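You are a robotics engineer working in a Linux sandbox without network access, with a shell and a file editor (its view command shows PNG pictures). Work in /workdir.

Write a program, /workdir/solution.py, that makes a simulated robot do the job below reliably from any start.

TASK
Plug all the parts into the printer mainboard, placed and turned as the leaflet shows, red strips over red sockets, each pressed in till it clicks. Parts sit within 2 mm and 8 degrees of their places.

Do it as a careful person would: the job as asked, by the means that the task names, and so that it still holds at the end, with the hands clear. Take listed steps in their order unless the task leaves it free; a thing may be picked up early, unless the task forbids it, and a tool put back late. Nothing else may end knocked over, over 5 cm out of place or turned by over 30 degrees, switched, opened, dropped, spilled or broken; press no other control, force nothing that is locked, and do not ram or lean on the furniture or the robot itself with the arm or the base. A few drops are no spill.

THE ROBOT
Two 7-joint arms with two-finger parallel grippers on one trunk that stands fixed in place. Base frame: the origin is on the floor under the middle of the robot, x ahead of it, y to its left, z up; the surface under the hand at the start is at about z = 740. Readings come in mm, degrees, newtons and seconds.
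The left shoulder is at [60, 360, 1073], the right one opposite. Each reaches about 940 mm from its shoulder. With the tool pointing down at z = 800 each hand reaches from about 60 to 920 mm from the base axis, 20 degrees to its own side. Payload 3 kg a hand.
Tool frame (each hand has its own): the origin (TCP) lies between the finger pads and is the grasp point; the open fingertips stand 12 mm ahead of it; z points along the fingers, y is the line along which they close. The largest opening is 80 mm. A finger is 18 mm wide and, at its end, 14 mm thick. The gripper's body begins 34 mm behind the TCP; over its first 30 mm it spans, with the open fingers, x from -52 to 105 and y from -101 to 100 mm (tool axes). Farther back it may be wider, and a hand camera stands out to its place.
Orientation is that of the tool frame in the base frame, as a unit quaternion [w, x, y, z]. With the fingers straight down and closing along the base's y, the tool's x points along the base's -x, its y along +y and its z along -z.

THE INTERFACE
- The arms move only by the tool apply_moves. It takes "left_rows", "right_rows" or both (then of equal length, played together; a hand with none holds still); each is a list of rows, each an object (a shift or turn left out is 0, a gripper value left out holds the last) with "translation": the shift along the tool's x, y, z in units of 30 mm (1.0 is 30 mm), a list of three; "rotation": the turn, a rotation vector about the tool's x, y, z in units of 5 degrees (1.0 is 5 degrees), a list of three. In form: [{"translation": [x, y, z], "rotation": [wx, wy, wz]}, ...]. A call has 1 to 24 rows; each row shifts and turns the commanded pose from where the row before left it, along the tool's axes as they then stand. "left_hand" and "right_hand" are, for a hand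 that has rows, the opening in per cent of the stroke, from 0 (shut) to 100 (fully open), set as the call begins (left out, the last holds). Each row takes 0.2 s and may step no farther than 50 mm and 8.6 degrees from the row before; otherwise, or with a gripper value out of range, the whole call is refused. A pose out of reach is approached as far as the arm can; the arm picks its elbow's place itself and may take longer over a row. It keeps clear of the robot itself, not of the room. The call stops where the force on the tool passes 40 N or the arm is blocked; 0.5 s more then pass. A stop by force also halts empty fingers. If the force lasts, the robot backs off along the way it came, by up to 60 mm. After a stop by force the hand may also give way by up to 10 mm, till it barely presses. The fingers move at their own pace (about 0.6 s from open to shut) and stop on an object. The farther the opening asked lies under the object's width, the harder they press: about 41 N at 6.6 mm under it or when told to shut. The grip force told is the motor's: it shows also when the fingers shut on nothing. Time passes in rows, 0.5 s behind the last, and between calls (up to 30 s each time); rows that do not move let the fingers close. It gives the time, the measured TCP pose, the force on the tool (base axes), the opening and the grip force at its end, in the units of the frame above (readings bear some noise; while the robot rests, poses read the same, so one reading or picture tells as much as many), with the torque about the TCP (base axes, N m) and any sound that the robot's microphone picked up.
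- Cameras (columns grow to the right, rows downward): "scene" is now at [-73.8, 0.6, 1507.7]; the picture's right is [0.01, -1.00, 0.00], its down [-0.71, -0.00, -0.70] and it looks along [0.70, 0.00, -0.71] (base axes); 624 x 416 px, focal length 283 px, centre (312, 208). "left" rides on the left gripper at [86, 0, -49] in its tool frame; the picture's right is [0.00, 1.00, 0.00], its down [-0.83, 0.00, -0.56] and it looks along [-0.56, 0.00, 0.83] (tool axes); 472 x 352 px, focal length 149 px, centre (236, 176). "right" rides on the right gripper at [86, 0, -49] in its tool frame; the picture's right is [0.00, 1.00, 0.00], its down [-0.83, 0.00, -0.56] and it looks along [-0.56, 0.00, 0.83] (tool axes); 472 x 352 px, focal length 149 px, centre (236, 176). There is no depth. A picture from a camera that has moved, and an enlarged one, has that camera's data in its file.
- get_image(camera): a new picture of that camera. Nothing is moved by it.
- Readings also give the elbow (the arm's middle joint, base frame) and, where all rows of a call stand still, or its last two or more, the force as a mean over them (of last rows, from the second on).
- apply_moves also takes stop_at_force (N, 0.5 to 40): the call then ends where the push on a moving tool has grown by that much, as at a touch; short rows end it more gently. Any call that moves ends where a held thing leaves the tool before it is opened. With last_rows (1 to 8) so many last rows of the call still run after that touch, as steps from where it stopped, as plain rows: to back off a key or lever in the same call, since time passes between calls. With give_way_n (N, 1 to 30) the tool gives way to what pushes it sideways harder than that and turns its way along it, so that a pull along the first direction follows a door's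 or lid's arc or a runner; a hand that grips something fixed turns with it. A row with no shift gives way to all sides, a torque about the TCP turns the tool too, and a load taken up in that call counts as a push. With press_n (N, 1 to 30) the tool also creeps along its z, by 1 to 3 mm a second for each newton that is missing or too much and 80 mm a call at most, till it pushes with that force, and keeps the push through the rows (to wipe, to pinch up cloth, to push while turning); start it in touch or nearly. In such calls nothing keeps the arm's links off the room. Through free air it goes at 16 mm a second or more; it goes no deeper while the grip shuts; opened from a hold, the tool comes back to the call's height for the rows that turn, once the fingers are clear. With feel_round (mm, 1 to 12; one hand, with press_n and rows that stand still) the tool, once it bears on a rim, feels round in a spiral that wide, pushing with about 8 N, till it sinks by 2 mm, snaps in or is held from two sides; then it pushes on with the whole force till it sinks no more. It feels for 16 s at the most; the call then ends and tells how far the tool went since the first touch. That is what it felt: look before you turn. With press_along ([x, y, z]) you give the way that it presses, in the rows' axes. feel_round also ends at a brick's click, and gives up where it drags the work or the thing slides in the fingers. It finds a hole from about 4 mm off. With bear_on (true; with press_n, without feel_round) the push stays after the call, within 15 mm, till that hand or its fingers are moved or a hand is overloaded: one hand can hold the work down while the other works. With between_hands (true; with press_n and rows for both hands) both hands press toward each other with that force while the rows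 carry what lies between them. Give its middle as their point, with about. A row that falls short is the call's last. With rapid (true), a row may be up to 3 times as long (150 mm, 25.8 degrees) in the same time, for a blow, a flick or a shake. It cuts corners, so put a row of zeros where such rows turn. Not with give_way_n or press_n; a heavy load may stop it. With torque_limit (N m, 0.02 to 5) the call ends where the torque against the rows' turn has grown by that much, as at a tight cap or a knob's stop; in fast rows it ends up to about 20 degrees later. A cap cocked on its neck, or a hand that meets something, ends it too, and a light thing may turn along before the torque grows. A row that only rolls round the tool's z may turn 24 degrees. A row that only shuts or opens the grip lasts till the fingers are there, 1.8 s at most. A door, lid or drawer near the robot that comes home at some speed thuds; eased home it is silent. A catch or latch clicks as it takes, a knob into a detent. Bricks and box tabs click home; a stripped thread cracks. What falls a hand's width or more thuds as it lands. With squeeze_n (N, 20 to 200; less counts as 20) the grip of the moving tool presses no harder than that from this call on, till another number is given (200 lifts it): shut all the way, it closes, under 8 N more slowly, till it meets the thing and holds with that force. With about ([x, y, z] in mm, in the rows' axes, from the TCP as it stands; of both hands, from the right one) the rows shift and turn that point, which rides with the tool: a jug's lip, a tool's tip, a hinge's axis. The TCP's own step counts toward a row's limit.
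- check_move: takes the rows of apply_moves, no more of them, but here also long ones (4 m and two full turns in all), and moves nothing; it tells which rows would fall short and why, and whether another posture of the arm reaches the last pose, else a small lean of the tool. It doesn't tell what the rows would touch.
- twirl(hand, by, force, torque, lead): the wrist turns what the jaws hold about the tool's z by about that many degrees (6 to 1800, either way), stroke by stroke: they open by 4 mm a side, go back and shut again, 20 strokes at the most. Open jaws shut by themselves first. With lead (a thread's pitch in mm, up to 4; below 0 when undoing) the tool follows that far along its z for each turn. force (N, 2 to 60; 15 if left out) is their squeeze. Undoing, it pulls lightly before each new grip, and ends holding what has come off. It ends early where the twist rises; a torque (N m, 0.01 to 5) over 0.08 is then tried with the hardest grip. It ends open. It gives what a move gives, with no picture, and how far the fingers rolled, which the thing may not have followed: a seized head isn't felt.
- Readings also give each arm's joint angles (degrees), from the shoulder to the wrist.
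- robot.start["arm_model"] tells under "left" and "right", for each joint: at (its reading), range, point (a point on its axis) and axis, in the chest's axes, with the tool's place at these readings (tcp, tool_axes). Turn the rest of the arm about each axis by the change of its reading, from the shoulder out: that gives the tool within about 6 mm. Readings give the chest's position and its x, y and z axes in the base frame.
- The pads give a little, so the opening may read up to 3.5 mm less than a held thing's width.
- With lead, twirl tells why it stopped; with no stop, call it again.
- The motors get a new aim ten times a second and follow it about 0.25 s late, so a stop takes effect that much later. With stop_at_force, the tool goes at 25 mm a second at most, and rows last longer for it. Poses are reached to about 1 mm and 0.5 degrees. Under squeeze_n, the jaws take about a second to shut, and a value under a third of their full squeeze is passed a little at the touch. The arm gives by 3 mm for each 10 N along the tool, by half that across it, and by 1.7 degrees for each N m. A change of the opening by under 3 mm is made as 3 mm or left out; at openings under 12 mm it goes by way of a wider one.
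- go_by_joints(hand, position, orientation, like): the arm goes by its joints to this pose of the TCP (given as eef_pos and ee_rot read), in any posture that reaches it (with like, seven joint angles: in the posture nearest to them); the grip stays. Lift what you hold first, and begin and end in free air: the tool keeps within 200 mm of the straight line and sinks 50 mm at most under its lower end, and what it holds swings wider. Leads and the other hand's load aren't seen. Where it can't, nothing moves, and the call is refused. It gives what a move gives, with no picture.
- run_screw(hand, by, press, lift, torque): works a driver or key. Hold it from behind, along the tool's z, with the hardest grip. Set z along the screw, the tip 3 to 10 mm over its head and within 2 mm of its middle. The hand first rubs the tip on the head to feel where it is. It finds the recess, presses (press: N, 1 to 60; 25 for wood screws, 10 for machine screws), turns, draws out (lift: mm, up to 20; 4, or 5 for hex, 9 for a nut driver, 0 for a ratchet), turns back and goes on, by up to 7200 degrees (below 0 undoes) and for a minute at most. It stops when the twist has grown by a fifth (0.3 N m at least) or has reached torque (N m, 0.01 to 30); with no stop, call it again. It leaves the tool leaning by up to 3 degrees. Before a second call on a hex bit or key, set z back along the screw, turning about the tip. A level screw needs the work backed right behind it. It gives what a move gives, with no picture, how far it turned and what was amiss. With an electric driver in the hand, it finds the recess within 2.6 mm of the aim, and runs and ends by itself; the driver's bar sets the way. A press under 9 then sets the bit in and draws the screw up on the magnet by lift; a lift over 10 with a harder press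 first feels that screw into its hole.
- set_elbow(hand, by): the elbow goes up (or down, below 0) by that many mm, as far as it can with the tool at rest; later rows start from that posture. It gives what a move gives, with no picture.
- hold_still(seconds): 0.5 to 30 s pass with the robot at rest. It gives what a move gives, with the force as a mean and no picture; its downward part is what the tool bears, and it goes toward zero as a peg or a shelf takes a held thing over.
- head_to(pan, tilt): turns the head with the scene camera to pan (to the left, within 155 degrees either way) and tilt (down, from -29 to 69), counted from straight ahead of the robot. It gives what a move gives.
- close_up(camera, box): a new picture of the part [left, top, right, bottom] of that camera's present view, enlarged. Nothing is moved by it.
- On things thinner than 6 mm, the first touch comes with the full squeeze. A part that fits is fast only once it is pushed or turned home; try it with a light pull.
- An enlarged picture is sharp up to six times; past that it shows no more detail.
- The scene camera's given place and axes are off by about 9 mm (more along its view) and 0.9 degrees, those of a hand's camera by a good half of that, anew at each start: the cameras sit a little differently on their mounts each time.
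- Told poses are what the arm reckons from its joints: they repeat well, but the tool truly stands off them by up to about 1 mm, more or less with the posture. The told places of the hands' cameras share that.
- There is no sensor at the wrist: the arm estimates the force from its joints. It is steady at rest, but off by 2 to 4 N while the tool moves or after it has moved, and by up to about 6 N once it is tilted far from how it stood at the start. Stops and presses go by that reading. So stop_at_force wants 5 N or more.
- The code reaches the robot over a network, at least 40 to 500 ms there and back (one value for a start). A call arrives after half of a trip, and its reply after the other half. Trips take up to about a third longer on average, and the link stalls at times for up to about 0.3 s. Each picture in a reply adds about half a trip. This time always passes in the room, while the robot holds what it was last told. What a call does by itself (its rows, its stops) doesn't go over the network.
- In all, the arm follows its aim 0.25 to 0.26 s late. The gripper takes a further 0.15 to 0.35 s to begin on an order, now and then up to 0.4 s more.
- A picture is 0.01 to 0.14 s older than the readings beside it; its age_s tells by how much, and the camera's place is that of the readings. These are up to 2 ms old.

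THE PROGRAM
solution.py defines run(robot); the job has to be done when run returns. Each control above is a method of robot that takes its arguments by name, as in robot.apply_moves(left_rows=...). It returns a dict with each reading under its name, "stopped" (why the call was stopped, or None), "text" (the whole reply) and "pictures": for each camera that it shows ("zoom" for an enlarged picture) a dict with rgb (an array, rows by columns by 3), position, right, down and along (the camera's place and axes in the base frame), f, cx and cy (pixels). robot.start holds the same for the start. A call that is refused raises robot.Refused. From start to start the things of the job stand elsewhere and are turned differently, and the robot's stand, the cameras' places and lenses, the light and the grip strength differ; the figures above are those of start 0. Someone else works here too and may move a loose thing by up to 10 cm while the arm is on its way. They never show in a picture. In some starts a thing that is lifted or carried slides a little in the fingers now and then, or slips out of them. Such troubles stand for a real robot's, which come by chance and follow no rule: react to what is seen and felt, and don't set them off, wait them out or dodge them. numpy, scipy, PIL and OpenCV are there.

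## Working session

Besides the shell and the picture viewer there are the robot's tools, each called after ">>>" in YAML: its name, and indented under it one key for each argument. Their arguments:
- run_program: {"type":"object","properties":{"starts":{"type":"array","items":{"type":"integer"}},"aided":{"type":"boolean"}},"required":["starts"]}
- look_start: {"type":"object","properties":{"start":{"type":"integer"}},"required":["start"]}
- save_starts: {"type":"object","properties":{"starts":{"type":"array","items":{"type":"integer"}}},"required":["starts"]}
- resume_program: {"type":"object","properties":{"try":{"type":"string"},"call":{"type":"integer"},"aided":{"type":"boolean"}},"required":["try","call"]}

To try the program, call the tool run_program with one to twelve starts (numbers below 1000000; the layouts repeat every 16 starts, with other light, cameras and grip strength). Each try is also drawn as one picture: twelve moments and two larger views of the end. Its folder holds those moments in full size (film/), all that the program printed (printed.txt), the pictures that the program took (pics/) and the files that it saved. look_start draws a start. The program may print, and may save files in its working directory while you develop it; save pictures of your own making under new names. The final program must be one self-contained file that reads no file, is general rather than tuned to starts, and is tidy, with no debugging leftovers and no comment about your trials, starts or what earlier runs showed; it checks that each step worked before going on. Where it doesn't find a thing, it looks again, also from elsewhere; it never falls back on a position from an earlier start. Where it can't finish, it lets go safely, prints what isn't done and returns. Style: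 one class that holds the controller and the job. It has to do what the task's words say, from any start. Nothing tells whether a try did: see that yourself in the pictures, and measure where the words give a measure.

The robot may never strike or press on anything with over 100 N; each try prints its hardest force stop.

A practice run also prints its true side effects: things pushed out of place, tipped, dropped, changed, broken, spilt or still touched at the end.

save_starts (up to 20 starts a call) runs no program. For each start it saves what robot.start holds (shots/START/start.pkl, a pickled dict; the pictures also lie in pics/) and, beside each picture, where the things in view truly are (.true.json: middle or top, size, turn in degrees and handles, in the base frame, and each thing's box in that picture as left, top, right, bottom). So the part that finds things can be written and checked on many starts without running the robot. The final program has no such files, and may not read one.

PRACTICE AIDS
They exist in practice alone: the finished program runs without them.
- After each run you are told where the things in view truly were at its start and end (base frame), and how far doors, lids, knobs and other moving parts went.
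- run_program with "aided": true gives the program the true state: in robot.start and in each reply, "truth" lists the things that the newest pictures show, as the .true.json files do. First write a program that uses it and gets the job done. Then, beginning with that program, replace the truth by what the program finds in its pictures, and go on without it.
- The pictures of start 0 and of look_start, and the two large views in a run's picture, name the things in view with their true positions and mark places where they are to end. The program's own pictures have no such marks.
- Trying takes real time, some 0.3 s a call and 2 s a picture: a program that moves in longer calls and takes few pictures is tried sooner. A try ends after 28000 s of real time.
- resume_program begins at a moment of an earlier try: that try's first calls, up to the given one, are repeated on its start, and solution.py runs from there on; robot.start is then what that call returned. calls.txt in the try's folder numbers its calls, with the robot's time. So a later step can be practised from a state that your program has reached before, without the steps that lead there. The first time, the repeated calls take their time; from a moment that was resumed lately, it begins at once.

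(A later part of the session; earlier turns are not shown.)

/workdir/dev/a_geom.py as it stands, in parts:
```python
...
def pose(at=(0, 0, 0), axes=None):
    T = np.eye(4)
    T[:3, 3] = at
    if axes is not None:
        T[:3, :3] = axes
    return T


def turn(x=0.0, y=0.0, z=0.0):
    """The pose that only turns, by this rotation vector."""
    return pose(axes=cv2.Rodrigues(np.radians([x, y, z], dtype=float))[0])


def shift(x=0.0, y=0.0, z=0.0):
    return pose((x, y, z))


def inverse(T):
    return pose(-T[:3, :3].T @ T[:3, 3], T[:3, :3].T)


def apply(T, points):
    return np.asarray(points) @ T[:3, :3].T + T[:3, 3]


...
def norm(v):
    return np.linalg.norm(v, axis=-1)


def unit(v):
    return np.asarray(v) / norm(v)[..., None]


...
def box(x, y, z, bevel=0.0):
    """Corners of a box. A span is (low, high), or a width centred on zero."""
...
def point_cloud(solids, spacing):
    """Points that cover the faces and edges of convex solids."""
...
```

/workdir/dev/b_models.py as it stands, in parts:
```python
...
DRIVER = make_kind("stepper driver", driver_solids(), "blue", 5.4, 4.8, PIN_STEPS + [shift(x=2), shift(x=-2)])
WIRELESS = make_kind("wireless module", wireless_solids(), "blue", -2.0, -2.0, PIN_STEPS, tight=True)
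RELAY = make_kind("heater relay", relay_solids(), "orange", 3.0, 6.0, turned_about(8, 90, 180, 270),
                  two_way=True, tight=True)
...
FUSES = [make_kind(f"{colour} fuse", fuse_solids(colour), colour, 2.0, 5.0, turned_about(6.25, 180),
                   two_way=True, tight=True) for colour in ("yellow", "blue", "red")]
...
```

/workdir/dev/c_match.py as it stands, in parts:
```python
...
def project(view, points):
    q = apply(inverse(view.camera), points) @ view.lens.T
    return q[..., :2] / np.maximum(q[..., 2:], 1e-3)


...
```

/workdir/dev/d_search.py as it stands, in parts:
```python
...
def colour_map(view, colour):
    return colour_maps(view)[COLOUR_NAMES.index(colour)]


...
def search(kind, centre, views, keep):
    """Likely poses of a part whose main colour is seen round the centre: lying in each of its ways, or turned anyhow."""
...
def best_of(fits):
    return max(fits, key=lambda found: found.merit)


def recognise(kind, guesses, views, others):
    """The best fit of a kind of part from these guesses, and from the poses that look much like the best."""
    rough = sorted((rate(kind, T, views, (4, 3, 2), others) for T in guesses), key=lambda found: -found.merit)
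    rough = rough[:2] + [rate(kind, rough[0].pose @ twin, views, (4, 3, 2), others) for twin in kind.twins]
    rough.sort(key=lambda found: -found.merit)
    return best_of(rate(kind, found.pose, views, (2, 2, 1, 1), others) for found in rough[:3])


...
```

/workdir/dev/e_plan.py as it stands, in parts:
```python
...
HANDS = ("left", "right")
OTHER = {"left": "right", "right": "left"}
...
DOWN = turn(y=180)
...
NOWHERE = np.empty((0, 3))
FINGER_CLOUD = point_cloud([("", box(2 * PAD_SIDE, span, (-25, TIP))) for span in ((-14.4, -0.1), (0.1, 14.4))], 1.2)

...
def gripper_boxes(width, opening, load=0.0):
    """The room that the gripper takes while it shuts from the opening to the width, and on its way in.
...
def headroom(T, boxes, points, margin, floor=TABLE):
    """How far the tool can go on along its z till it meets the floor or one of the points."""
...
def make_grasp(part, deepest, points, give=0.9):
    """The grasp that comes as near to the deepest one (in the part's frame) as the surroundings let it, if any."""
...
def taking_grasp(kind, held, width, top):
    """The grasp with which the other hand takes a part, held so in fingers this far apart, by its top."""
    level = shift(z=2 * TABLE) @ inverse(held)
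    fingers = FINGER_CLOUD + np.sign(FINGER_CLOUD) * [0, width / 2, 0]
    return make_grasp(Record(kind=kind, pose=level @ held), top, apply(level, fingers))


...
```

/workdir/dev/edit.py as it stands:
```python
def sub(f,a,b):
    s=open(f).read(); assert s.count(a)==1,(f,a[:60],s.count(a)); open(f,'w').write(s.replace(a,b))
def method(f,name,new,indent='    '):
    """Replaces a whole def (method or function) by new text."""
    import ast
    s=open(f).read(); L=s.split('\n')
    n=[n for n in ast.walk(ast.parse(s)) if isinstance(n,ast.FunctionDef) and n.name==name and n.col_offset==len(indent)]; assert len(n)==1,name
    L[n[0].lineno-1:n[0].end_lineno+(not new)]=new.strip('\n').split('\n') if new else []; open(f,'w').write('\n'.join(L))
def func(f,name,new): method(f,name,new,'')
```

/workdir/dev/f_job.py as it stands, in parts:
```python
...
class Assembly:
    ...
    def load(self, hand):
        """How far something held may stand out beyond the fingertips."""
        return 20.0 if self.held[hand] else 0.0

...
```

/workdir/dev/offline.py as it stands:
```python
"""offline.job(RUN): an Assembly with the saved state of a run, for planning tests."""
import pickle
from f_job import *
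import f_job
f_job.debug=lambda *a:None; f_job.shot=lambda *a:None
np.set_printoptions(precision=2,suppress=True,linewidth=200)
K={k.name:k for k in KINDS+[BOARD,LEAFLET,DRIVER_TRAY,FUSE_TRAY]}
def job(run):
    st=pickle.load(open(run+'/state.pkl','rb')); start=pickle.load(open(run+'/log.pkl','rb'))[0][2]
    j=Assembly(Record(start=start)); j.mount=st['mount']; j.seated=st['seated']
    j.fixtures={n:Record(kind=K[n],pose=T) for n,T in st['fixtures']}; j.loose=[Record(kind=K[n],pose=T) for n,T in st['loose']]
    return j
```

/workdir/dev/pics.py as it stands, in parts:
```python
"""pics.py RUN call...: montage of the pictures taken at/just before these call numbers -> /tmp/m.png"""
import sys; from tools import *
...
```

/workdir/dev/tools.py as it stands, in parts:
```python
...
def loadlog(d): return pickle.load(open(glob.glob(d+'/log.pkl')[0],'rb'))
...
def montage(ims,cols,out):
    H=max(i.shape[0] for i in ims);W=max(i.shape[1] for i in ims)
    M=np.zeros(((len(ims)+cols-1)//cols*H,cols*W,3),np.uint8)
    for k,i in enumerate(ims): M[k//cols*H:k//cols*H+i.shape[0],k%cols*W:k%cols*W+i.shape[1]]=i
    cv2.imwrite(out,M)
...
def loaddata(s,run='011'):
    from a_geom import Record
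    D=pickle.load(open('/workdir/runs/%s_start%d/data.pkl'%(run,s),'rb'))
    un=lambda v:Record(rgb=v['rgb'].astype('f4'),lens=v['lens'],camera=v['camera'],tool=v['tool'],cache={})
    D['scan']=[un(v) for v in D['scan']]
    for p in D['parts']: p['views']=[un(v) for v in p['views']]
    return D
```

```bash
cd /workdir; for s in 45 46 47; do echo == $s; python3 dev/brief.py runs/013_start$s 0 9999 | grep -E "in hand|side|push |pushed|OFFSET|SETB|SEATED|PLUG" | cut -c1-150 | head -24; done; python3 dev/brief.py runs/013_start44 | cut -c1-150 | head -30
```

```text
== 45
[44 76] in hand 1 blue fuse 0.65 4.40 [ 0.34 0.02 -0.22] [-0.04 0.23 0. ] along -0.40
[44 76] PLUG blue fuse left 10 0 19.70
[46 79] in hand 1 blue fuse 0.61 4.40 [ 4.29 -0.08 -0.61] [0.46 9.37 0.1 ] along -3.75
[52 85] side 0.64 [-0.62 0.28 -0.09] [ 0.02 -0.01 0.18]
[52 85] in hand 2 blue fuse 0.66 4.40 [-3.86 0.14 0.32] [-0.31 -9.65 -0.15] along 3.19
   push 9.8:0 8.5:0 7.1:1 6.8:3 6.0:4 5.5:7 5.5:10 4.7:12 3.8:13 3.7:16 2.4:17
[67 99] pushed True -0.13 [-2.3 0.7 15.2]
[73 104] SEATED blue fuse [0.21 0.08 0.04] [-0.06 -0.05 -0. ]
[87 124] in hand 1 memory card 0.86 1.40 [-0.16 -0.01 -0.12] [-0.04 0.24 -0.02] along 0.05
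[87 124] PLUG memory card left 12 0 19.60
[89 126] in hand 1 memory card 0.81 1.40 [-2.42 0.07 1.31] [ 0.05 0.16 -0.04] along 2.71
[95 132] side 0.63 [-0.62 -0.22 0.74] [-0.16 -0.06 0.23]
[95 132] in hand 2 memory card 0.72 1.40 [0.33 0.01 0.4 ] [ 0.04 0.05 -0.08] along -0.00
   push 14.8:0 13.5:0 12.2:0 10.9:0 9.1:0 8.6:1 7.4:3 5.5:3 5.3:5 4.1:7 3.6:9 1.2:6
[111 147] pushed True -0.28 [-2.1 1.6 6.7]
[117 152] SEATED memory card [-0.16 -0.06 -0.02] [ 0.47 -0.02 -0.43]
[143 190] in hand 1 stepper driver 0.75 13.10 [ 0.54 -0.02 -0.48] [ 0.23 0.35 -0.14] along -0.72
[143 190] PLUG stepper driver right 0 180 20
[146 197] in hand 1 stepper driver 0.64 13.10 [-0.33 -0.06 0.66] [-0.18 2.63 0.14] along 0.66
[152 204] side 0.55 [-0.25 0.48 0.22] [-0.09 0.13 -0.24]
[152 204] in hand 2 stepper driver 0.64 13.10 [-0.35 0.02 0.01] [-0.35 -3.99 -0.07] along 0.28
   push 9.1:0 7.7:-0 6.5:1 5.0:1 2.8:1 1.7:1 1.3:3 1.2:7 1.2:9 1.2:13 1.2:13 1.1:15
[168 220] pushed True 0.28 [-3.9 -2.6 18.8]
[174 225] SEATED stepper driver [ 0.33 -0.09 -0.1 ] [-0.03 -0.5 0.48]
== 46
[42 70] in hand 1 blue fuse 0.58 4.40 [ 2.09 0.1 -1.74] [-0.88 -0.93 -0.09] along -2.70
[42 70] PLUG blue fuse left 10 0 19.04
[44 73] in hand 1 blue fuse 0.62 4.40 [ 0.41 0.01 -0.09] [0.29 1.05 0.05] along -0.39
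[50 79] side 0.65 [ 0.92 -0.06 0.55] [-0.05 -0.21 0.13]
[50 79] in hand 2 blue fuse 0.62 4.40 [ 0.37 0.03 -0.31] [-0.18 -0.22 0.02] along -0.48
   push 10.0:0 7.8:1 7.2:2 6.1:4 5.7:6 5.4:8 5.1:10 4.2:12 4.0:15 2.6:15
[64 91] pushed True 0.48 [-0.5 0.5 12.2]
[70 96] SEATED blue fuse [0.2 0.25 0.04] [-0.18 -0.09 0.7 ]
[84 115] in hand 1 memory card 0.85 1.50 [ 0.27 -0.09 -0.37] [ 0.21 -0.17 -0.15] along -0.43
[84 115] PLUG memory card left 12 0 19.79
[86 118] in hand 1 memory card 0.73 1.50 [ 0.26 0.02 -0.2 ] [-0.12 -0.02 0.01] along -0.33
[92 123] side 0.62 [ 0.79 -0.55 0.69] [-0.06 -0.21 0.11]
[92 123] in hand 2 memory card 0.69 1.50 [ 0.33 -0. -0.23] [-0.25 0.14 0.22] along -0.40
   push 14.7:0 13.4:1 11.9:1 10.5:1 9.2:2 8.3:4 7.2:4 5.1:4 5.0:6 4.4:9 3.9:11 3.0:12
[108 137] pushed True 0.12 [0.9 0.2 7.6]
[114 142] SEATED memory card [-0.1 -0.04 0.01] [-0.07 -0.07 0.31]
[140 178] in hand 1 stepper driver 0.80 13.30 [-0.18 -0.04 0.08] [ 0.24 0.4 -0.05] along 0.19
[140 178] PLUG stepper driver right 0 180 20
[143 185] in hand 1 stepper driver 0.72 13.30 [0.21 0.02 0.04] [-0.03 2.24 0.04] along -0.15
[149 191] side 0.60 [-1.07 -0.48 0.18] [-0.13 0.19 -0.15]
[149 191] in hand 2 stepper driver 0.59 13.30 [ 0.26 -0.13 -0.31] [-0.71 -3.34 0.46] along -0.38
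   push 9.8:0 8.8:-0 6.1:0 5.1:1 3.7:1 2.5:3 1.3:4 1.3:6 1.2:9 1.2:11 1.1:13 1.1:16 1.0:18 0.9:21 0.9:22
[168 208] pushed True -0.01 [-3.1 -4.7 23.2]
[174 213] SEATED stepper driver [ 0.19 -0.09 -0.13] [ 0.01 -0.49 0.08]
== 47
[44 78] in hand 1 blue fuse 0.60 4.50 [ 0.18 0. -0.39] [ 0.51 -0.68 0.12] along -0.35
[44 78] PLUG blue fuse left 10 0 19.23
[46 81] in hand 1 blue fuse 0.62 4.50 [ 0.84 -0.01 -0.63] [ 0.17 -0.68 0. ] along -1.05
[52 87] side 0.63 [-1.12 -1.57 -1.58] [ 0.13 0.06 -0.11]
[52 87] in hand 2 blue fuse 0.64 4.50 [-0.08 0.03 0.28] [-0.33 1.38 -0.02] along 0.21
   push 9.6:0 7.1:0 6.6:2 6.0:4 5.2:6 4.9:9 4.8:11 3.9:12 2.8:15 2.8:16 1.3:16
[67 102] pushed True -0.29 [-1.6 1.3 14.3]
[73 107] SEATED blue fuse [ 0.2 -0.34 0.08] [ 0.07 -0.02 -0.55]
[87 127] in hand 1 memory card 0.60 1.40 [0.01 0.06 0. ] [ 0.22 -1.33 0.01] along -0.00
[87 127] PLUG memory card left 12 0 18.68
[89 130] in hand 1 memory card 0.78 1.40 [-1.49 0.01 0.56] [ 0. -0.13 0.04] along 1.56
[95 136] side 0.60 [-1.29 -1.64 -1.13] [ 0.15 0.08 -0.17]
[95 136] in hand 2 memory card 0.67 1.40 [0.2 0.06 0.09] [-0.14 1.12 -0.06] along -0.12
   push 14.8:0 13.7:0 12.3:0 10.1:0 9.7:2 8.2:3 7.5:6 5.8:4 5.4:7 4.5:10 4.0:12
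[110 151] pushed True 0.89 [-1.9 -0.9 8.6]
[116 156] SEATED memory card [1. 0.18 0.01] [ 0.07 -0.03 0.04]
[142 195] in hand 1 stepper driver 0.78 13.20 [-0.37 0.12 -0.65] [-0.27 1.03 0.09] along -0.07
[142 195] PLUG stepper driver right 0 180 20
[145 202] in hand 1 stepper driver 0.65 13.20 [ 0.2 0.02 -0.09] [-0.09 0.32 0.04] along -0.22
[151 209] side 0.60 [0.02 0.54 0.75] [-0.08 0.02 0.18]
[151 209] in hand 2 stepper driver 0.60 13.20 [ 0.49 0.02 -0.66] [-0.15 -3.14 -0.32] along -0.78
   push 9.1:0 7.9:0 5.4:1 4.7:2 2.8:1 1.7:0 1.5:4 1.4:6 1.3:8 1.2:12 1.2:14 1.0:17
[167 225] pushed True 0.18 [-3.6 -2.7 17.5]
[173 231] SEATED stepper driver [ 0.11 -0.08 -0.16] [-0.01 -0.48 -0.6 ]

29/53s blue [676 420 755] left 16.00 1 plug short short short 
 52 !! blue fuse an arm can't reach its goal plug short short short 
 79 !! blue fuse an arm can't reach its goal plug short short short 
 106 !! blue fuse an arm can't reach its goal put 
 133 !! blue fuse no blue fuse is found that can be taken 
 147 !! blue fuse no blue fuse is found that can be taken 
 161 !! blue fuse no blue fuse is found that can be taken 
 175 !! blue fuse no blue fuse is found that can be taken 
 189 !! blue fuse no blue fuse is found that can be taken 
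 203 !! blue fuse no blue fuse is found that can be taken 
203/356s memor [635 327 759] left 16.00 1 plug short short short 
 224 !! memory card an arm can't reach its goal plug short short short 
 251 !! memory card an arm can't reach its goal plug short short short 
 278 !! memory card an arm can't reach its goal put 
309/532s memor [400 58 746] right 9.79 3 pass 
 333 !! memory card the fingers didn't get down to the memory card pass 
 364 !! memory card the fingers didn't get down to the memory card pass 
 393 !! memory card the fingers didn't get down to the memory card put 
423/717s memor [396 -47 741 ] right 5.76 3 pass plug short short short 
 462 !! memory card an arm can't reach its goal plug short short short 
 489 !! memory card an arm can't reach its goal plug short short short 
 516 !! memory card an arm can't reach its goal put 
539/903s stepp [636 -90. 757] left 15.33 2 put
```

View /workdir/runs/013_start45/shots0.png

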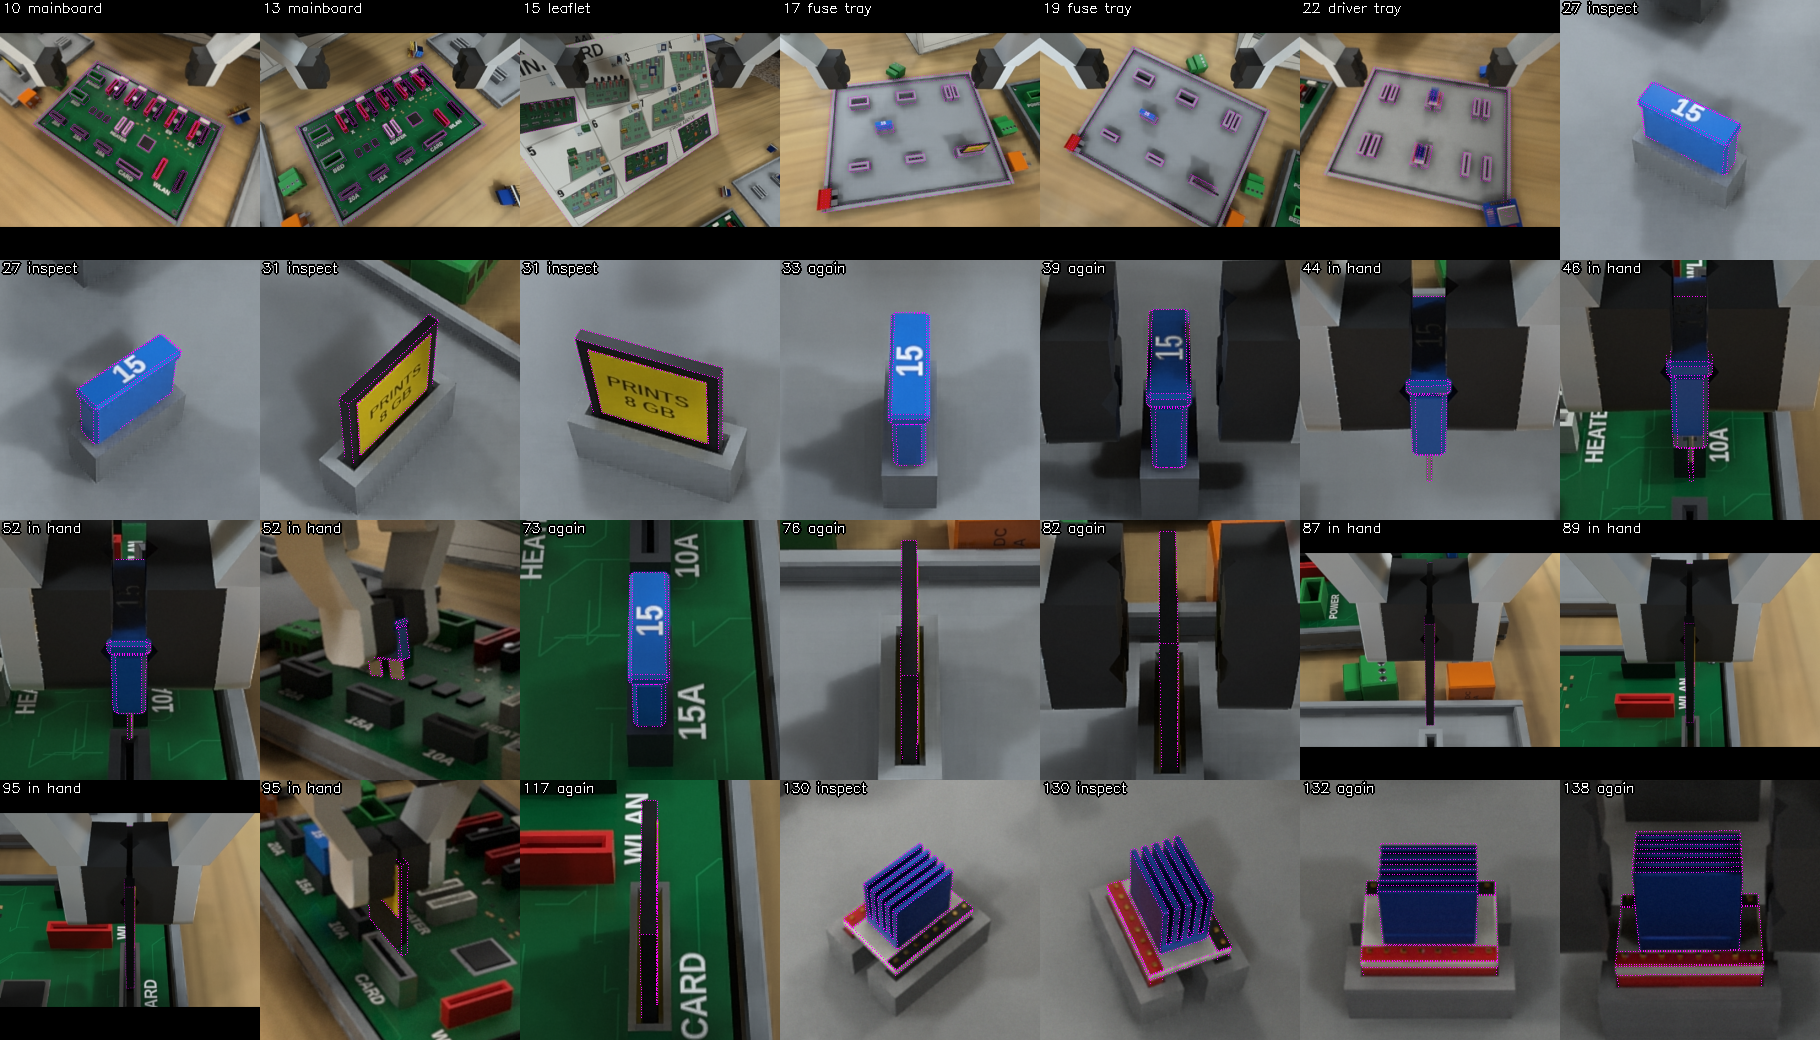

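```bash
cd /workdir
grep -E "short" runs/013_start44/debug.txt | sed -n '1p;3p;10p;19p' | cut -c1-200; python3 dev/brief.py runs/013_start44 309 334 | cut -c1-160; cd dev; python3 - <<'E'
from tools import *
L=loadlog('../runs/013_start44')
for k in (47,48,330,331):
    n,a,o=L[k-1]
    if n=='apply_moves': print(k,[x for x in a if 'rows' in x],o['left_eef_pos'],o['left_ee_rot'],o['left_elbow'],o['right_eef_pos'],o['right_ee_rot'],o['right_elbow'],o['left_joint angles'])
E
```

```text
[48 82] short [('right', ((56.2489879607535), (4.904101272368901)), [31.3, 19.1, 16.3, 125.5, -37.7, 22.7, 60.1])]
[52 86] short [('right', ((56.2390211359589), (5.029210220449741)), [31.3, 19.1, 16.3, 125.5, -37.7, 22.7, 60.1])]
[220 382] short [('right', ((232.6419666721607), (14.604972665684244)), [14.8, 2.8, 16.4, 145.5, -27.8, 23.7, 64.7])]
[458 770] short [('right', ((267.1850903532681), (16.65892143516759)), [-51.5, 8.2, 77.3, 146.3, -38.8, 26.9, 69.5])]
[309 532] inspect yellow [400.64 64. 747.45] [('yellow fuse', (0.38), 68), ('memory card', (0.59), 251)]
[309 532] -> memory card [400.1 58.59 746.23] 84.58
[309 532] PICK memory card [400.1 58.59 746.23] right 9.79 32.05 [-0. -7.08 2.85] [ 0. 0.99 -0.14] [-0.01 -0.04 -1. ]
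[312 540] again memory card 0.66 527.09 [0.8 1.3 0.01] [ 0.13 -0.05 -0.01]
[317 548] approached [-0.32 0.11 -0.26]
[318 548] again memory card 0.57 437.17 [ 0.03 -0.02 0.27] [-0.7 -0.08 -0.21]
[320 551] gripped 23.10 24.05 28.20 [1.4 0.2 1.2]
[323 554] in hand 1 memory card 0.61 23.10 [-0.6 -0.04 0.39] [ 0.33 -0.84 0.1 ] along 0.71
[323 554] PASS memory card right 0.00 [-0. 0.66 -0.75]
[325 557] in hand 1 memory card 0.67 23.10 [-0.83 -0.02 0.23] [0.04 1.48 0. ] along 0.81
[327 560] again memory card 0.61 30.67 [-0.66 0.37 -1.4 ] [ 0.67 -0.23 -0.26]
[332 567] REPLY None stopped in row 5 (left hand): the force on the tool changed by as much as was asked (hand on the other arm); the commanded pose now lies on
[332 567] approached [ -0.58 -0.45 -11.41]
[333 568] SETBACK memory card the fingers didn't get down to the memory card
47 ['right_rows'] [579.6, 205.8, 809.2] [0.02, 0.712, 0.702, -0.022] [280.0, 380.0, 1314.2] [461.6, 92.2, 905.2] [0.166, -0.165, 0.972, 0.03] [200.1, -246.8, 1345.9] [-15.7, 29.3, 29.3, 128.0, -23.2, 27.6, -59.7]
48 ['right_rows'] [579.6, 205.6, 809.1] [0.02, 0.712, 0.702, -0.022] [279.8, 380.2, 1313.1] [461.7, 91.7, 905.1] [0.166, -0.166, 0.972, 0.031] [199.9, -247.9, 1346.0] [-15.6, 29.3, 29.3, 128.0, -23.2, 27.6, -59.7]
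330 ['left_rows'] [469.7, 25.5, 871.8] [0.002, 0.003, 0.933, -0.359] [67.9, 98.9, 1268.9] [470.1, -3.3, 853.0] [-0.249, 0.664, -0.66, -0.246] [313.1, -428.0, 1268.9] [-73.8, -48.1, 103.8, 137.2, 107.9, 72.8, -38.1]
331 ['left_rows'] [469.1, 24.3, 871.9] [0.004, 0.009, 0.934, -0.358] [66.2, 99.1, 1269.1] [470.1, -3.3, 852.9] [-0.249, 0.664, -0.66, -0.246] [313.1, -428.0, 1268.9] [-73.5, -48.2, 103.8, 137.2, 108.0, 72.6, -38.7]
```

```bash
cd /workdir/dev; cat >> tools.py <<'E'
def tool(o,h):
    from a_geom import pose,Rotation
    w,x,y,z=o[h+'_ee_rot']; return pose(o[h+'_eef_pos'],Rotation.from_quat([x,y,z,w]).as_matrix())
E
python3 - <<'E' | head -50
from tools import *
from e_plan import *
BODY={'main':box(62,202,(-100,-34)),'small':box((-52,-31),40,(-70,-34)),'cam':box((31,105),40,(-70,-34)),'flange':box(104,104,(-160,-70))}
CL={k:point_cloud([('',v)],4.) for k,v in BODY.items()}
for r in ('012_start44','012_start45','012_start46','012_start47','013_start44'):
    L=loadlog('../runs/'+r); last=-9
    for k,(n,a,o) in enumerate(L[1:],2):
        if n!='apply_moves': continue
        d=norm(np.array(o['left_eef_pos'])-o['right_eef_pos'])
        hit='other arm' in (o['stopped'] or '')
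        if d<50 and (hit or any(a.get(h+'_hand')==0 for h in HANDS)) and k>last+8:
            last=k; t=[h for h in HANDS if h+'_rows' in a][0]; g=OTHER[t]; up=shift(z=3000)@DOWN@inverse(tool(o,t))
            rel=inverse(tool(o,t))@tool(o,g)
            print(r[2:],k,'HIT' if hit else '',t[0],rel[:3,3].round(0),rel[:3,2].round(2),{n:round(min(headroom(up@tool(o,t),gripper_boxes(5,14),apply(up@tool(o,g),c),0),99)) for n,c in CL.items()})
E
```

```text
2_start44 205  l [-2.  0. 25.] [ 0.91  0.   -0.41] {'main': 45, 'small': 32, 'cam': 83, 'flange': 99}
2_start44 269  l [-3.  0. 26.] [ 0.9   0.   -0.43] {'main': 46, 'small': 35, 'cam': 80, 'flange': 99}
2_start44 355  l [-3.  0. 25.] [ 0.91 -0.   -0.42] {'main': 45, 'small': 34, 'cam': 83, 'flange': 99}
2_start45 194  l [-4.  0. 23.] [ 0.99 -0.   -0.12] {'main': 30, 'small': 9, 'cam': 91, 'flange': 99}
2_start45 255  l [-11.   0.  24.] [ 0.96 -0.01 -0.27] {'main': 39, 'small': 99, 'cam': 97, 'flange': 99}
2_start45 308  r [ 4. -0. 24.] [-0.97  0.01 -0.25] {'main': 37, 'small': 17, 'cam': 97, 'flange': 26}
2_start45 469  l [ 5. -0. 23.] [-0.99  0.   -0.13] {'main': 30, 'small': 10, 'cam': 92, 'flange': 14}
2_start45 527  r [ 1. -9. 23.] [-0.    0.96 -0.27] {'main': 37, 'small': 17, 'cam': 79, 'flange': 26}
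2_start45 586  r [ 0. 14. 21.] [ 0.   -1.    0.01] {'main': 23, 'small': 2, 'cam': 85, 'flange': 2}
2_start45 674  l [-3. 11. 35.] [ 0.   -1.   -0.02] {'main': 39, 'small': 18, 'cam': 99, 'flange': 18}
2_start45 708  l [-1. 10. 22.] [ 0.   -1.   -0.01] {'main': 26, 'small': 5, 'cam': 88, 'flange': 5}
2_start45 827  r [-1.  9. 23.] [ 0.01 -1.   -0.03] {'main': 27, 'small': 6, 'cam': 89, 'flange': 7}
2_start45 1061  l [-16.   0.  21.] [ 0.98 -0.    0.21] {'main': 16, 'small': -6, 'cam': 99, 'flange': 99}
2_start45 1178  l [-14.  -0.  22.] [0.97 0.01 0.23] {'main': 16, 'small': -6, 'cam': 99, 'flange': 99}
2_start46 197  l [-4.  1. 24.] [ 0.99 -0.   -0.15] {'main': 32, 'small': 11, 'cam': 93, 'flange': 99}
2_start46 255  l [-6.  1. 27.] [ 0.8 -0.  -0.6] {'main': 57, 'small': 57, 'cam': 68, 'flange': 99}
2_start46 313  r [ 8. -1. 23.] [-0.99 -0.    0.15] {'main': 11, 'small': -5, 'cam': 77, 'flange': -10}
2_start46 429  l [-6.  1. 23.] [ 1.    0.   -0.01] {'main': 26, 'small': 5, 'cam': 88, 'flange': 99}
2_start46 523  r [ 0. -8. 22.] [-0.01  0.99 -0.15] {'main': 30, 'small': 9, 'cam': 88, 'flange': 14}
2_start46 613  r [-0. -9. 22.] [-0.01  0.96 -0.27] {'main': 35, 'small': 15, 'cam': 78, 'flange': 25}
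2_start46 674  r [-0. 11. 24.] [ 0.01 -1.   -0.03] {'main': 28, 'small': 7, 'cam': 90, 'flange': 8}
2_start46 789  r [-1. 10. 24.] [ 0.   -1.   -0.02] {'main': 27, 'small': 6, 'cam': 89, 'flange': 7}
2_start46 891  r [-1. 10. 24.] [ 0.   -1.    0.01] {'main': 26, 'small': 5, 'cam': 88, 'flange': 5}
2_start47 196  l [-3. -1. 25.] [ 0.96  0.01 -0.28] {'main': 38, 'small': 18, 'cam': 98, 'flange': 99}
2_start47 256  l [-4. -0. 26.] [ 0.92 -0.   -0.4 ] {'main': 45, 'small': 35, 'cam': 87, 'flange': 99}
2_start47 343  r [ 6.  1. 23.] [-0.99  0.01 -0.15] {'main': 32, 'small': 11, 'cam': 93, 'flange': 16}
2_start47 507  l [13.  1. 22.] [-1.   -0.    0.01] {'main': 25, 'small': 4, 'cam': 87, 'flange': 4}
2_start47 566  r [ 1. -8. 23.] [ 0.    0.96 -0.28] {'main': 37, 'small': 17, 'cam': 79, 'flange': 27}
2_start47 950  r [-2. 11. 23.] [-0. -1.  0.] {'main': 26, 'small': 5, 'cam': 88, 'flange': 5}
3_start44 332 HIT l [-0. -7. 26.] [0.02 0.99 0.11] {'main': 19, 'small': 1, 'cam': 83, 'flange': -3}
3_start44 363 HIT l [-1. -8. 25.] [0.01 0.99 0.1 ] {'main': 18, 'small': 0, 'cam': 83, 'flange': -3}
3_start44 447  l [ -0. -13.  25.] [ 0.01  0.91 -0.42] {'main': 45, 'small': 26, 'cam': 77, 'flange': 41}
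```

```bash
cd /workdir/dev; python3 - <<'E'
from edit import *
sub('e_plan.py','''FINGER_CLOUD =''','''BACK_CLOUD = point_cloud([("", box((-54, -31), 40, (-70, -45)))], 5.0)
FINGER_CLOUD =''')
sub('e_plan.py','''    fingers = FINGER_CLOUD + np.sign(FINGER_CLOUD) * [0, width / 2, 0]
    return make_grasp(Record(kind=kind, pose=level @ held), top, apply(level, fingers))''','''    giver = np.vstack([BACK_CLOUD, FINGER_CLOUD + np.sign(FINGER_CLOUD) * [0, width / 2, 0]])
    return make_grasp(Record(kind=kind, pose=level @ held), top, apply(level, giver))''')
E
python3 - <<'E' | cut -c1-220
from tools import *
from e_plan import *
L=loadlog('../runs/013_start44')
for k in (46,47,48,49,219,220,457,458):
    n,a,o=L[k-1]
    if n=='apply_moves':
        T=tool(L[k-2][2] if L[k-2][0]!='close_up' else [l for l in L[:k-1] if l[0]!='close_up'][-1][2],'right'); T0=T
        for r in a.get('right_rows',[]): T=T@pose(np.array(r['translation'])*30,turn(*np.array(r['rotation'])*5)[:3,:3])
        print(k,len(a.get('right_rows',[])),T0[:3,3],'->',T[:3,3],T[:3,2],'got',o['right_eef_pos'],o['time'],'L',o['left_eef_pos'],o['left_elbow'],tool(o,'left')[:3,0])
E
```

```text
47 17 [ 540.2 -520.2  910.7] -> [456.04 147.66 905.11] [ 0.33  0.15 -0.93] got [461.6, 92.2, 905.2] 81.3 L [579.6, 205.8, 809.2] [280.0, 380.0, 1314.2] [ 0.01  1.   -0.06]
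48 2 [461.6  92.2 905.2] -> [461.6  92.2 905.2] [ 0.31  0.11 -0.94] got [461.7, 91.7, 905.1] 82.2 L [579.6, 205.6, 809.1] [279.8, 380.2, 1313.1] [ 0.01  1.   -0.06]
49 4 [461.7  91.7 905.1] -> [456.04 147.66 905.11] [ 0.33  0.15 -0.93] got [461.7, 91.7, 905.1] 83.0 L [579.6, 205.6, 809.1] [279.8, 380.2, 1313.1] [ 0.01  1.   -0.06]
219 17 [ 538.8 -520.2  909.8] -> [438.51 121.58 908.54] [ 0.36  0.03 -0.93] got [475.5, -108.2, 909.3] 381.0 L [574.1, 134.4, 816.4] [195.9, 153.0, 1286.1] [ 0.02  1.   -0.01]
220 2 [ 475.5 -108.2  909.3] -> [ 475.5 -108.2  909.3] [ 0.24 -0.06 -0.97] got [475.5, -108.1, 909.4] 382.0 L [574.1, 134.0, 816.4] [195.9, 153.0, 1286.1] [ 0.02  1.   -0.01]
457 17 [ 540.5 -520.2  909.7] -> [438.23 121.34 908.23] [ 0.36  0.03 -0.93] got [481.7, -142.1, 907.8] 768.6 L [573.3, 133.5, 820.1] [109.0, 38.1, 1097.9] [0.02 1.   0.02]
458 2 [ 481.7 -142.1  907.8] -> [ 481.7 -142.1  907.8] [ 0.22 -0.06 -0.97] got [481.6, -142.3, 907.7] 769.6 L [573.3, 133.3, 820.1] [109.0, 38.1, 1097.9] [0.02 1.   0.02]
```

```bash
cd /workdir/dev; ls ../runs/004_start1/pics | head -30 | tr '\n' ' '; python3 - <<'E'
from tools import *
from offline import *
D=loaddata(32); print(D.keys(), D['parts'][0].keys())
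E
```

```text
000_left.json 000_left.png 000_right.json 000_right.png 000_scene.json 000_scene.png 005_right.json 005_right.png 006_zoom.json 006_zoom.png 007_zoom.json 007_zoom.png 008_zoom.json 008_zoom.png 009_zoom.json 009_zoom.png 010_zoom.json 010_zoom.png 011_zoom.json 011_zoom.png 012_zoom.json 012_zoom.png 013_zoom.json 013_zoom.png 017_right.json 017_right.png 018_zoom.json 018_zoom.png 019_zoom.json 019_zoom.png dict_keys(['scan', 'parts', 'truth', 'fixtures']) dict_keys(['truth', 'hand', 'views'])
```

```bash
cd /workdir/dev; cat > textset.py <<'E'
"""Fits the relay and fuses of the dataset and saves their poses with the views: /tmp/textset.pkl"""
from tools import *
from offline import *
out=[]
for s in range(32,44):
    D=loaddata(s)
    for p in D['parts']:
        t=p['truth']; name=t['name']
        if 'fuse' not in name and 'relay' not in name: continue
        mid=np.array(t['middle'],float); fits=[]
        for kind in ([RELAY] if 'relay' in name else FUSES):
            if colour_map(p['views'][0],kind.colour)[116:236,176:296].sum()<300: continue
            fits.append(recognise(kind,search(kind,mid,p['views'],8),p['views'],[]))
        if not fits: continue
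        f=best_of(fits); out.append(dict(s=s,kind=f.kind.name,pose=f.pose,share=f.share,truth=t,views=[Record(rgb=v.rgb.astype('u1'),lens=v.lens,camera=v.camera) for v in p['views']]))
pickle.dump(out,open('/tmp/textset.pkl','wb')); print(len(out))
E
time python3 textset.py 2>&1 | tail -3; python3 - <<'E'
from tools import *
from offline import *
S=pickle.load(open('/tmp/textset.pkl','rb')); ims=[]
for e in S:
    kind=K[e['kind']]
    for v in e['views']:
        c=apply(e['pose'],(0,0,kind.top)); cos=unit(v.camera[:3,3]-c)@e['pose'][:3,2]
        if cos>0.3:
            x,y=np.meshgrid(np.arange(-11,11,.2),np.arange(11,-11,-.2)); P=project(v,apply(e['pose'],np.stack([x,y,0*x+kind.top],-1))).astype('f4')
            im=cv2.remap(v.rgb,P,None,cv2.INTER_LINEAR)[:,:,::-1].copy(); cv2.putText(im,'%d %.1f'%(e['s'],cos),(1,10),0,.35,(255,255,255),1); ims.append((e['kind'],im))
ims=[i for k in ('heater relay','yellow fuse','blue fuse','red fuse') for i in [m for n,m in ims if n==k][:10]]
montage(ims,10,'/tmp/m.png')
a=cv2.imread('/tmp/m.png'); L=[cv2.imread('../runs/004_start1/pics/%03d_zoom.png'%k)[::-1,::-1] for k in (18,19)]
b=np.hstack(L); b=cv2.copyMakeBorder(b,0,0,0,a.shape[1]-b.shape[1],0); cv2.imwrite('/tmp/m.png',np.vstack([a,b]))
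E
```

```text
    mid=np.array(t['middle'],float); fits=[]
                 ~^^^^^^^^^^
KeyError: 'middle'
real	0m0.654s
user	0m0.801s
sys	0m0.056s
Traceback (most recent call last):
  File "<stdin>", line 3, in <module>
FileNotFoundError: [Errno 2] No such file or directory: '/tmp/textset.pkl'
```

View /tmp/m.png

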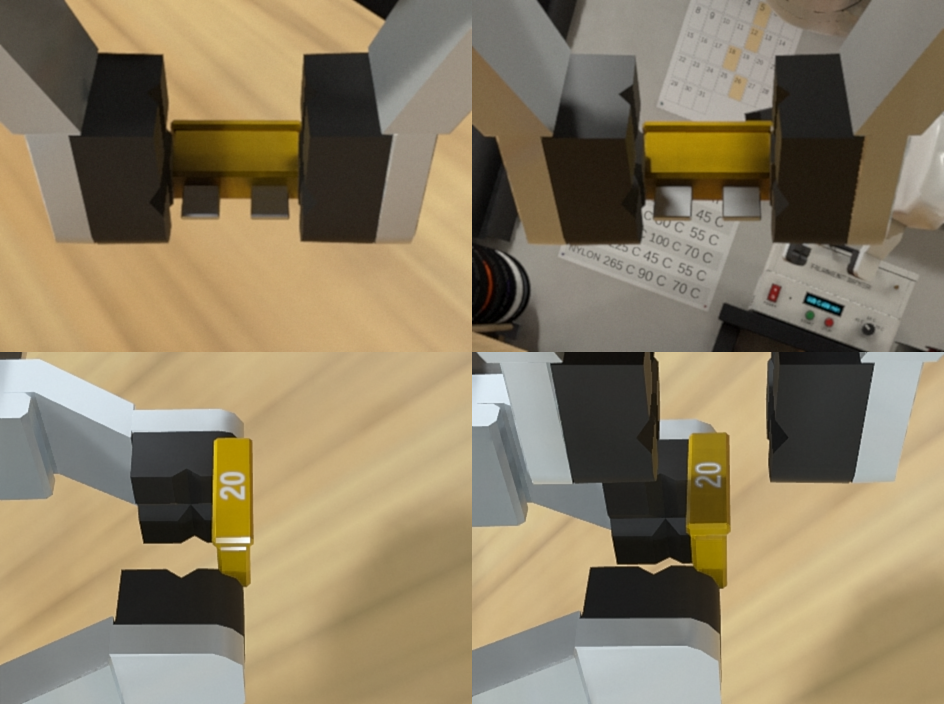

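```bash
cd /workdir/dev; python3 - <<'E'
from tools import *
D=loaddata(32)
for p in D['parts'][5:]: print(str(p['truth'])[:200])
E
grep -n "mid\b\|centre\|truth" evalrec.py | head -5
```

```text
{'name': 'heater relay', 'centre': [723.0, 154.0, 748.0], 'size': [16.0, 20.0, 22.0], 'yaw': -102.0, 'tilt': 90, 'foot_top_z': [740.0, 755.0]}
{'name': 'blade fuse', 'centre': [578.0, -32.0, 742.0], 'size': [19.0, 6.0, 19.0], 'yaw': -20.0, 'tilt': 87, 'foot_top_z': [739.0, 746.0]}
{'name': 'stepper driver', 'centre': [795.0, -100.0, 747.0], 'size': [16.0, 20.0, 22.0], 'yaw': 29.0, 'tilt': 105, 'foot_top_z': [737.0, 758.0]}
{'name': 'stepper driver', 'centre': [546.0, -113.0, 747.0], 'size': [16.0, 20.0, 22.0], 'yaw': 28.0, 'tilt': 105, 'foot_top_z': [737.0, 758.0]}
{'name': 'stepper driver', 'centre': [775.0, -149.0, 747.0], 'size': [16.0, 20.0, 22.0], 'yaw': 168.0, 'tilt': 105, 'foot_top_z': [737.0, 758.0]}
{'name': 'stepper driver', 'centre': [713.0, -190.0, 757.0], 'size': [16.0, 20.0, 22.0], 'yaw': 90.0, 'tilt': 0, 'foot_top_z': [746.0, 768.0]}
{'name': 'stepper driver', 'centre': [637.0, -190.0, 757.0], 'size': [16.0, 20.0, 22.0], 'yaw': -90.0, 'tilt': 0, 'foot_top_z': [746.0, 768.0]}
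{'name': 'wireless module', 'centre': [677.0, -254.0, 751.0], 'size': [26.0, 34.0, 13.0], 'yaw': 99.0, 'tilt': 0, 'foot_top_z': [744.0, 757.0]}
13:        e=[e for e in D['truth'] if e['name'].endswith(n)][0]
14:        if 'tray' in n: T=pose((*e['centre'][:2],TABLE))@turn(z=e['yaw'])
18:    n=p['truth']['name']
23:            u,w=project(v,np.array(p['truth']['centre'])).astype(int); t+=colour_map(v,c)[max(w-25,0):w+25,max(u-25,0):u+25].sum()
31:    return norm(c-e['centre']),abs(tilt-e['tilt']),min(ys) if abs(f.pose[2,0])<.99 else 0
```

```bash
cd /workdir/dev; sed -i "s/t\['middle'\]/t['centre']/" textset.py; python3 textset.py 2>&1 | tail -3; cat > showtext.py <<'E'
from tools import *
from offline import *
S=pickle.load(open('/tmp/textset.pkl','rb')); ims=[]
for e in S:
    kind=K[e['kind']]
    for v in e['views']:
        v.rgb=v.rgb.astype('u1')
        c=apply(e['pose'],(0,0,kind.top)); cos=unit(v.camera[:3,3]-c)@e['pose'][:3,2]
        if cos>0.3:
            x,y=np.meshgrid(np.arange(-11,11,.2),np.arange(11,-11,-.2)); P=project(v,apply(e['pose'],np.stack([x,y,0*x+kind.top],-1))).astype('f4')
            im=cv2.remap(v.rgb,P,None,cv2.INTER_LINEAR)[:,:,::-1].copy(); cv2.putText(im,'%d %.1f'%(e['s'],cos),(1,10),0,.35,(255,255,255),1); ims.append((e['kind'],im))
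ims=[i for k in ('heater relay','yellow fuse','blue fuse','red fuse') for i in [m for n,m in ims if n==k][:10]]
montage(ims,10,'/tmp/m.png')
a=cv2.imread('/tmp/m.png'); L=[cv2.imread('../runs/004_start1/pics/%03d_zoom.png'%k)[::-1,::-1] for k in (18,19)]
b=np.hstack(L); b=cv2.copyMakeBorder(b,0,0,0,a.shape[1]-b.shape[1],0); cv2.imwrite('/tmp/m2.png',np.vstack([a,b]))
E
python3 showtext.py
```

```text
48
```

View /tmp/m2.png

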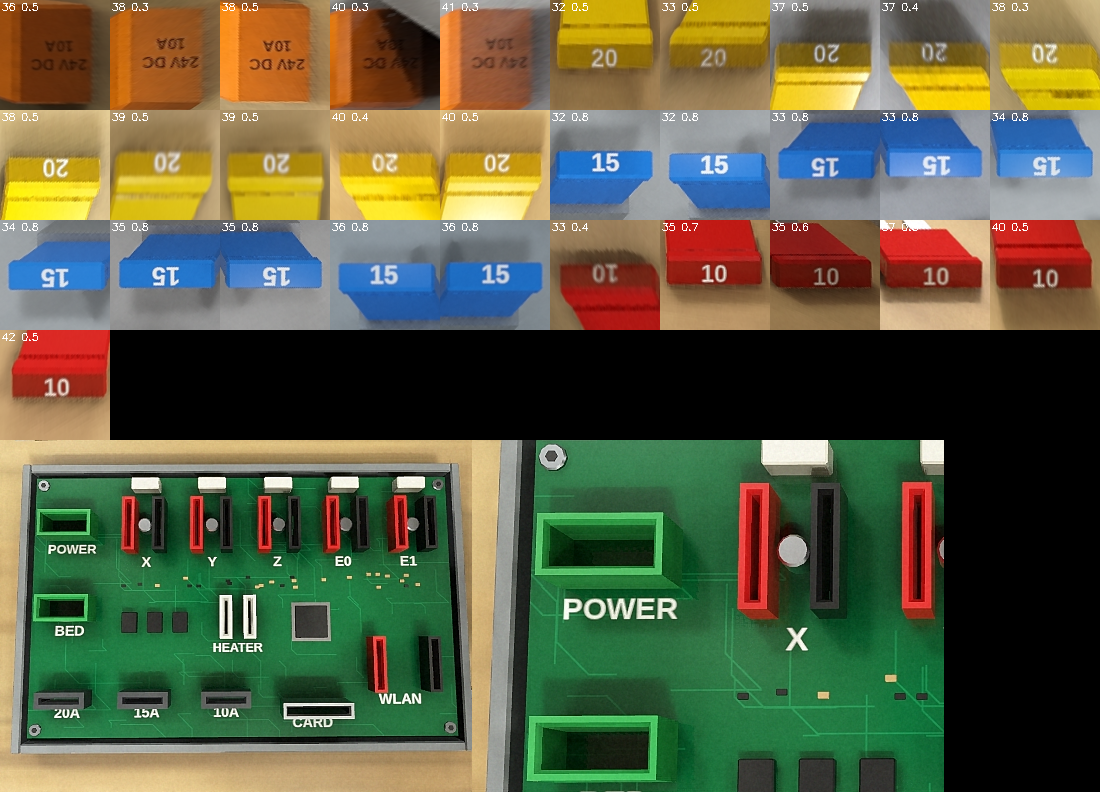

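```bash
cd /workdir/dev; python3 - <<'E'
from tools import *
L=[cv2.imread('../runs/004_start1/pics/%03d_zoom.png'%k)[::-1,::-1].copy() for k in (8,9,10,11,12,13)]
montage(L,3,'/tmp/m.png')
E
```

```text
(no output)
```

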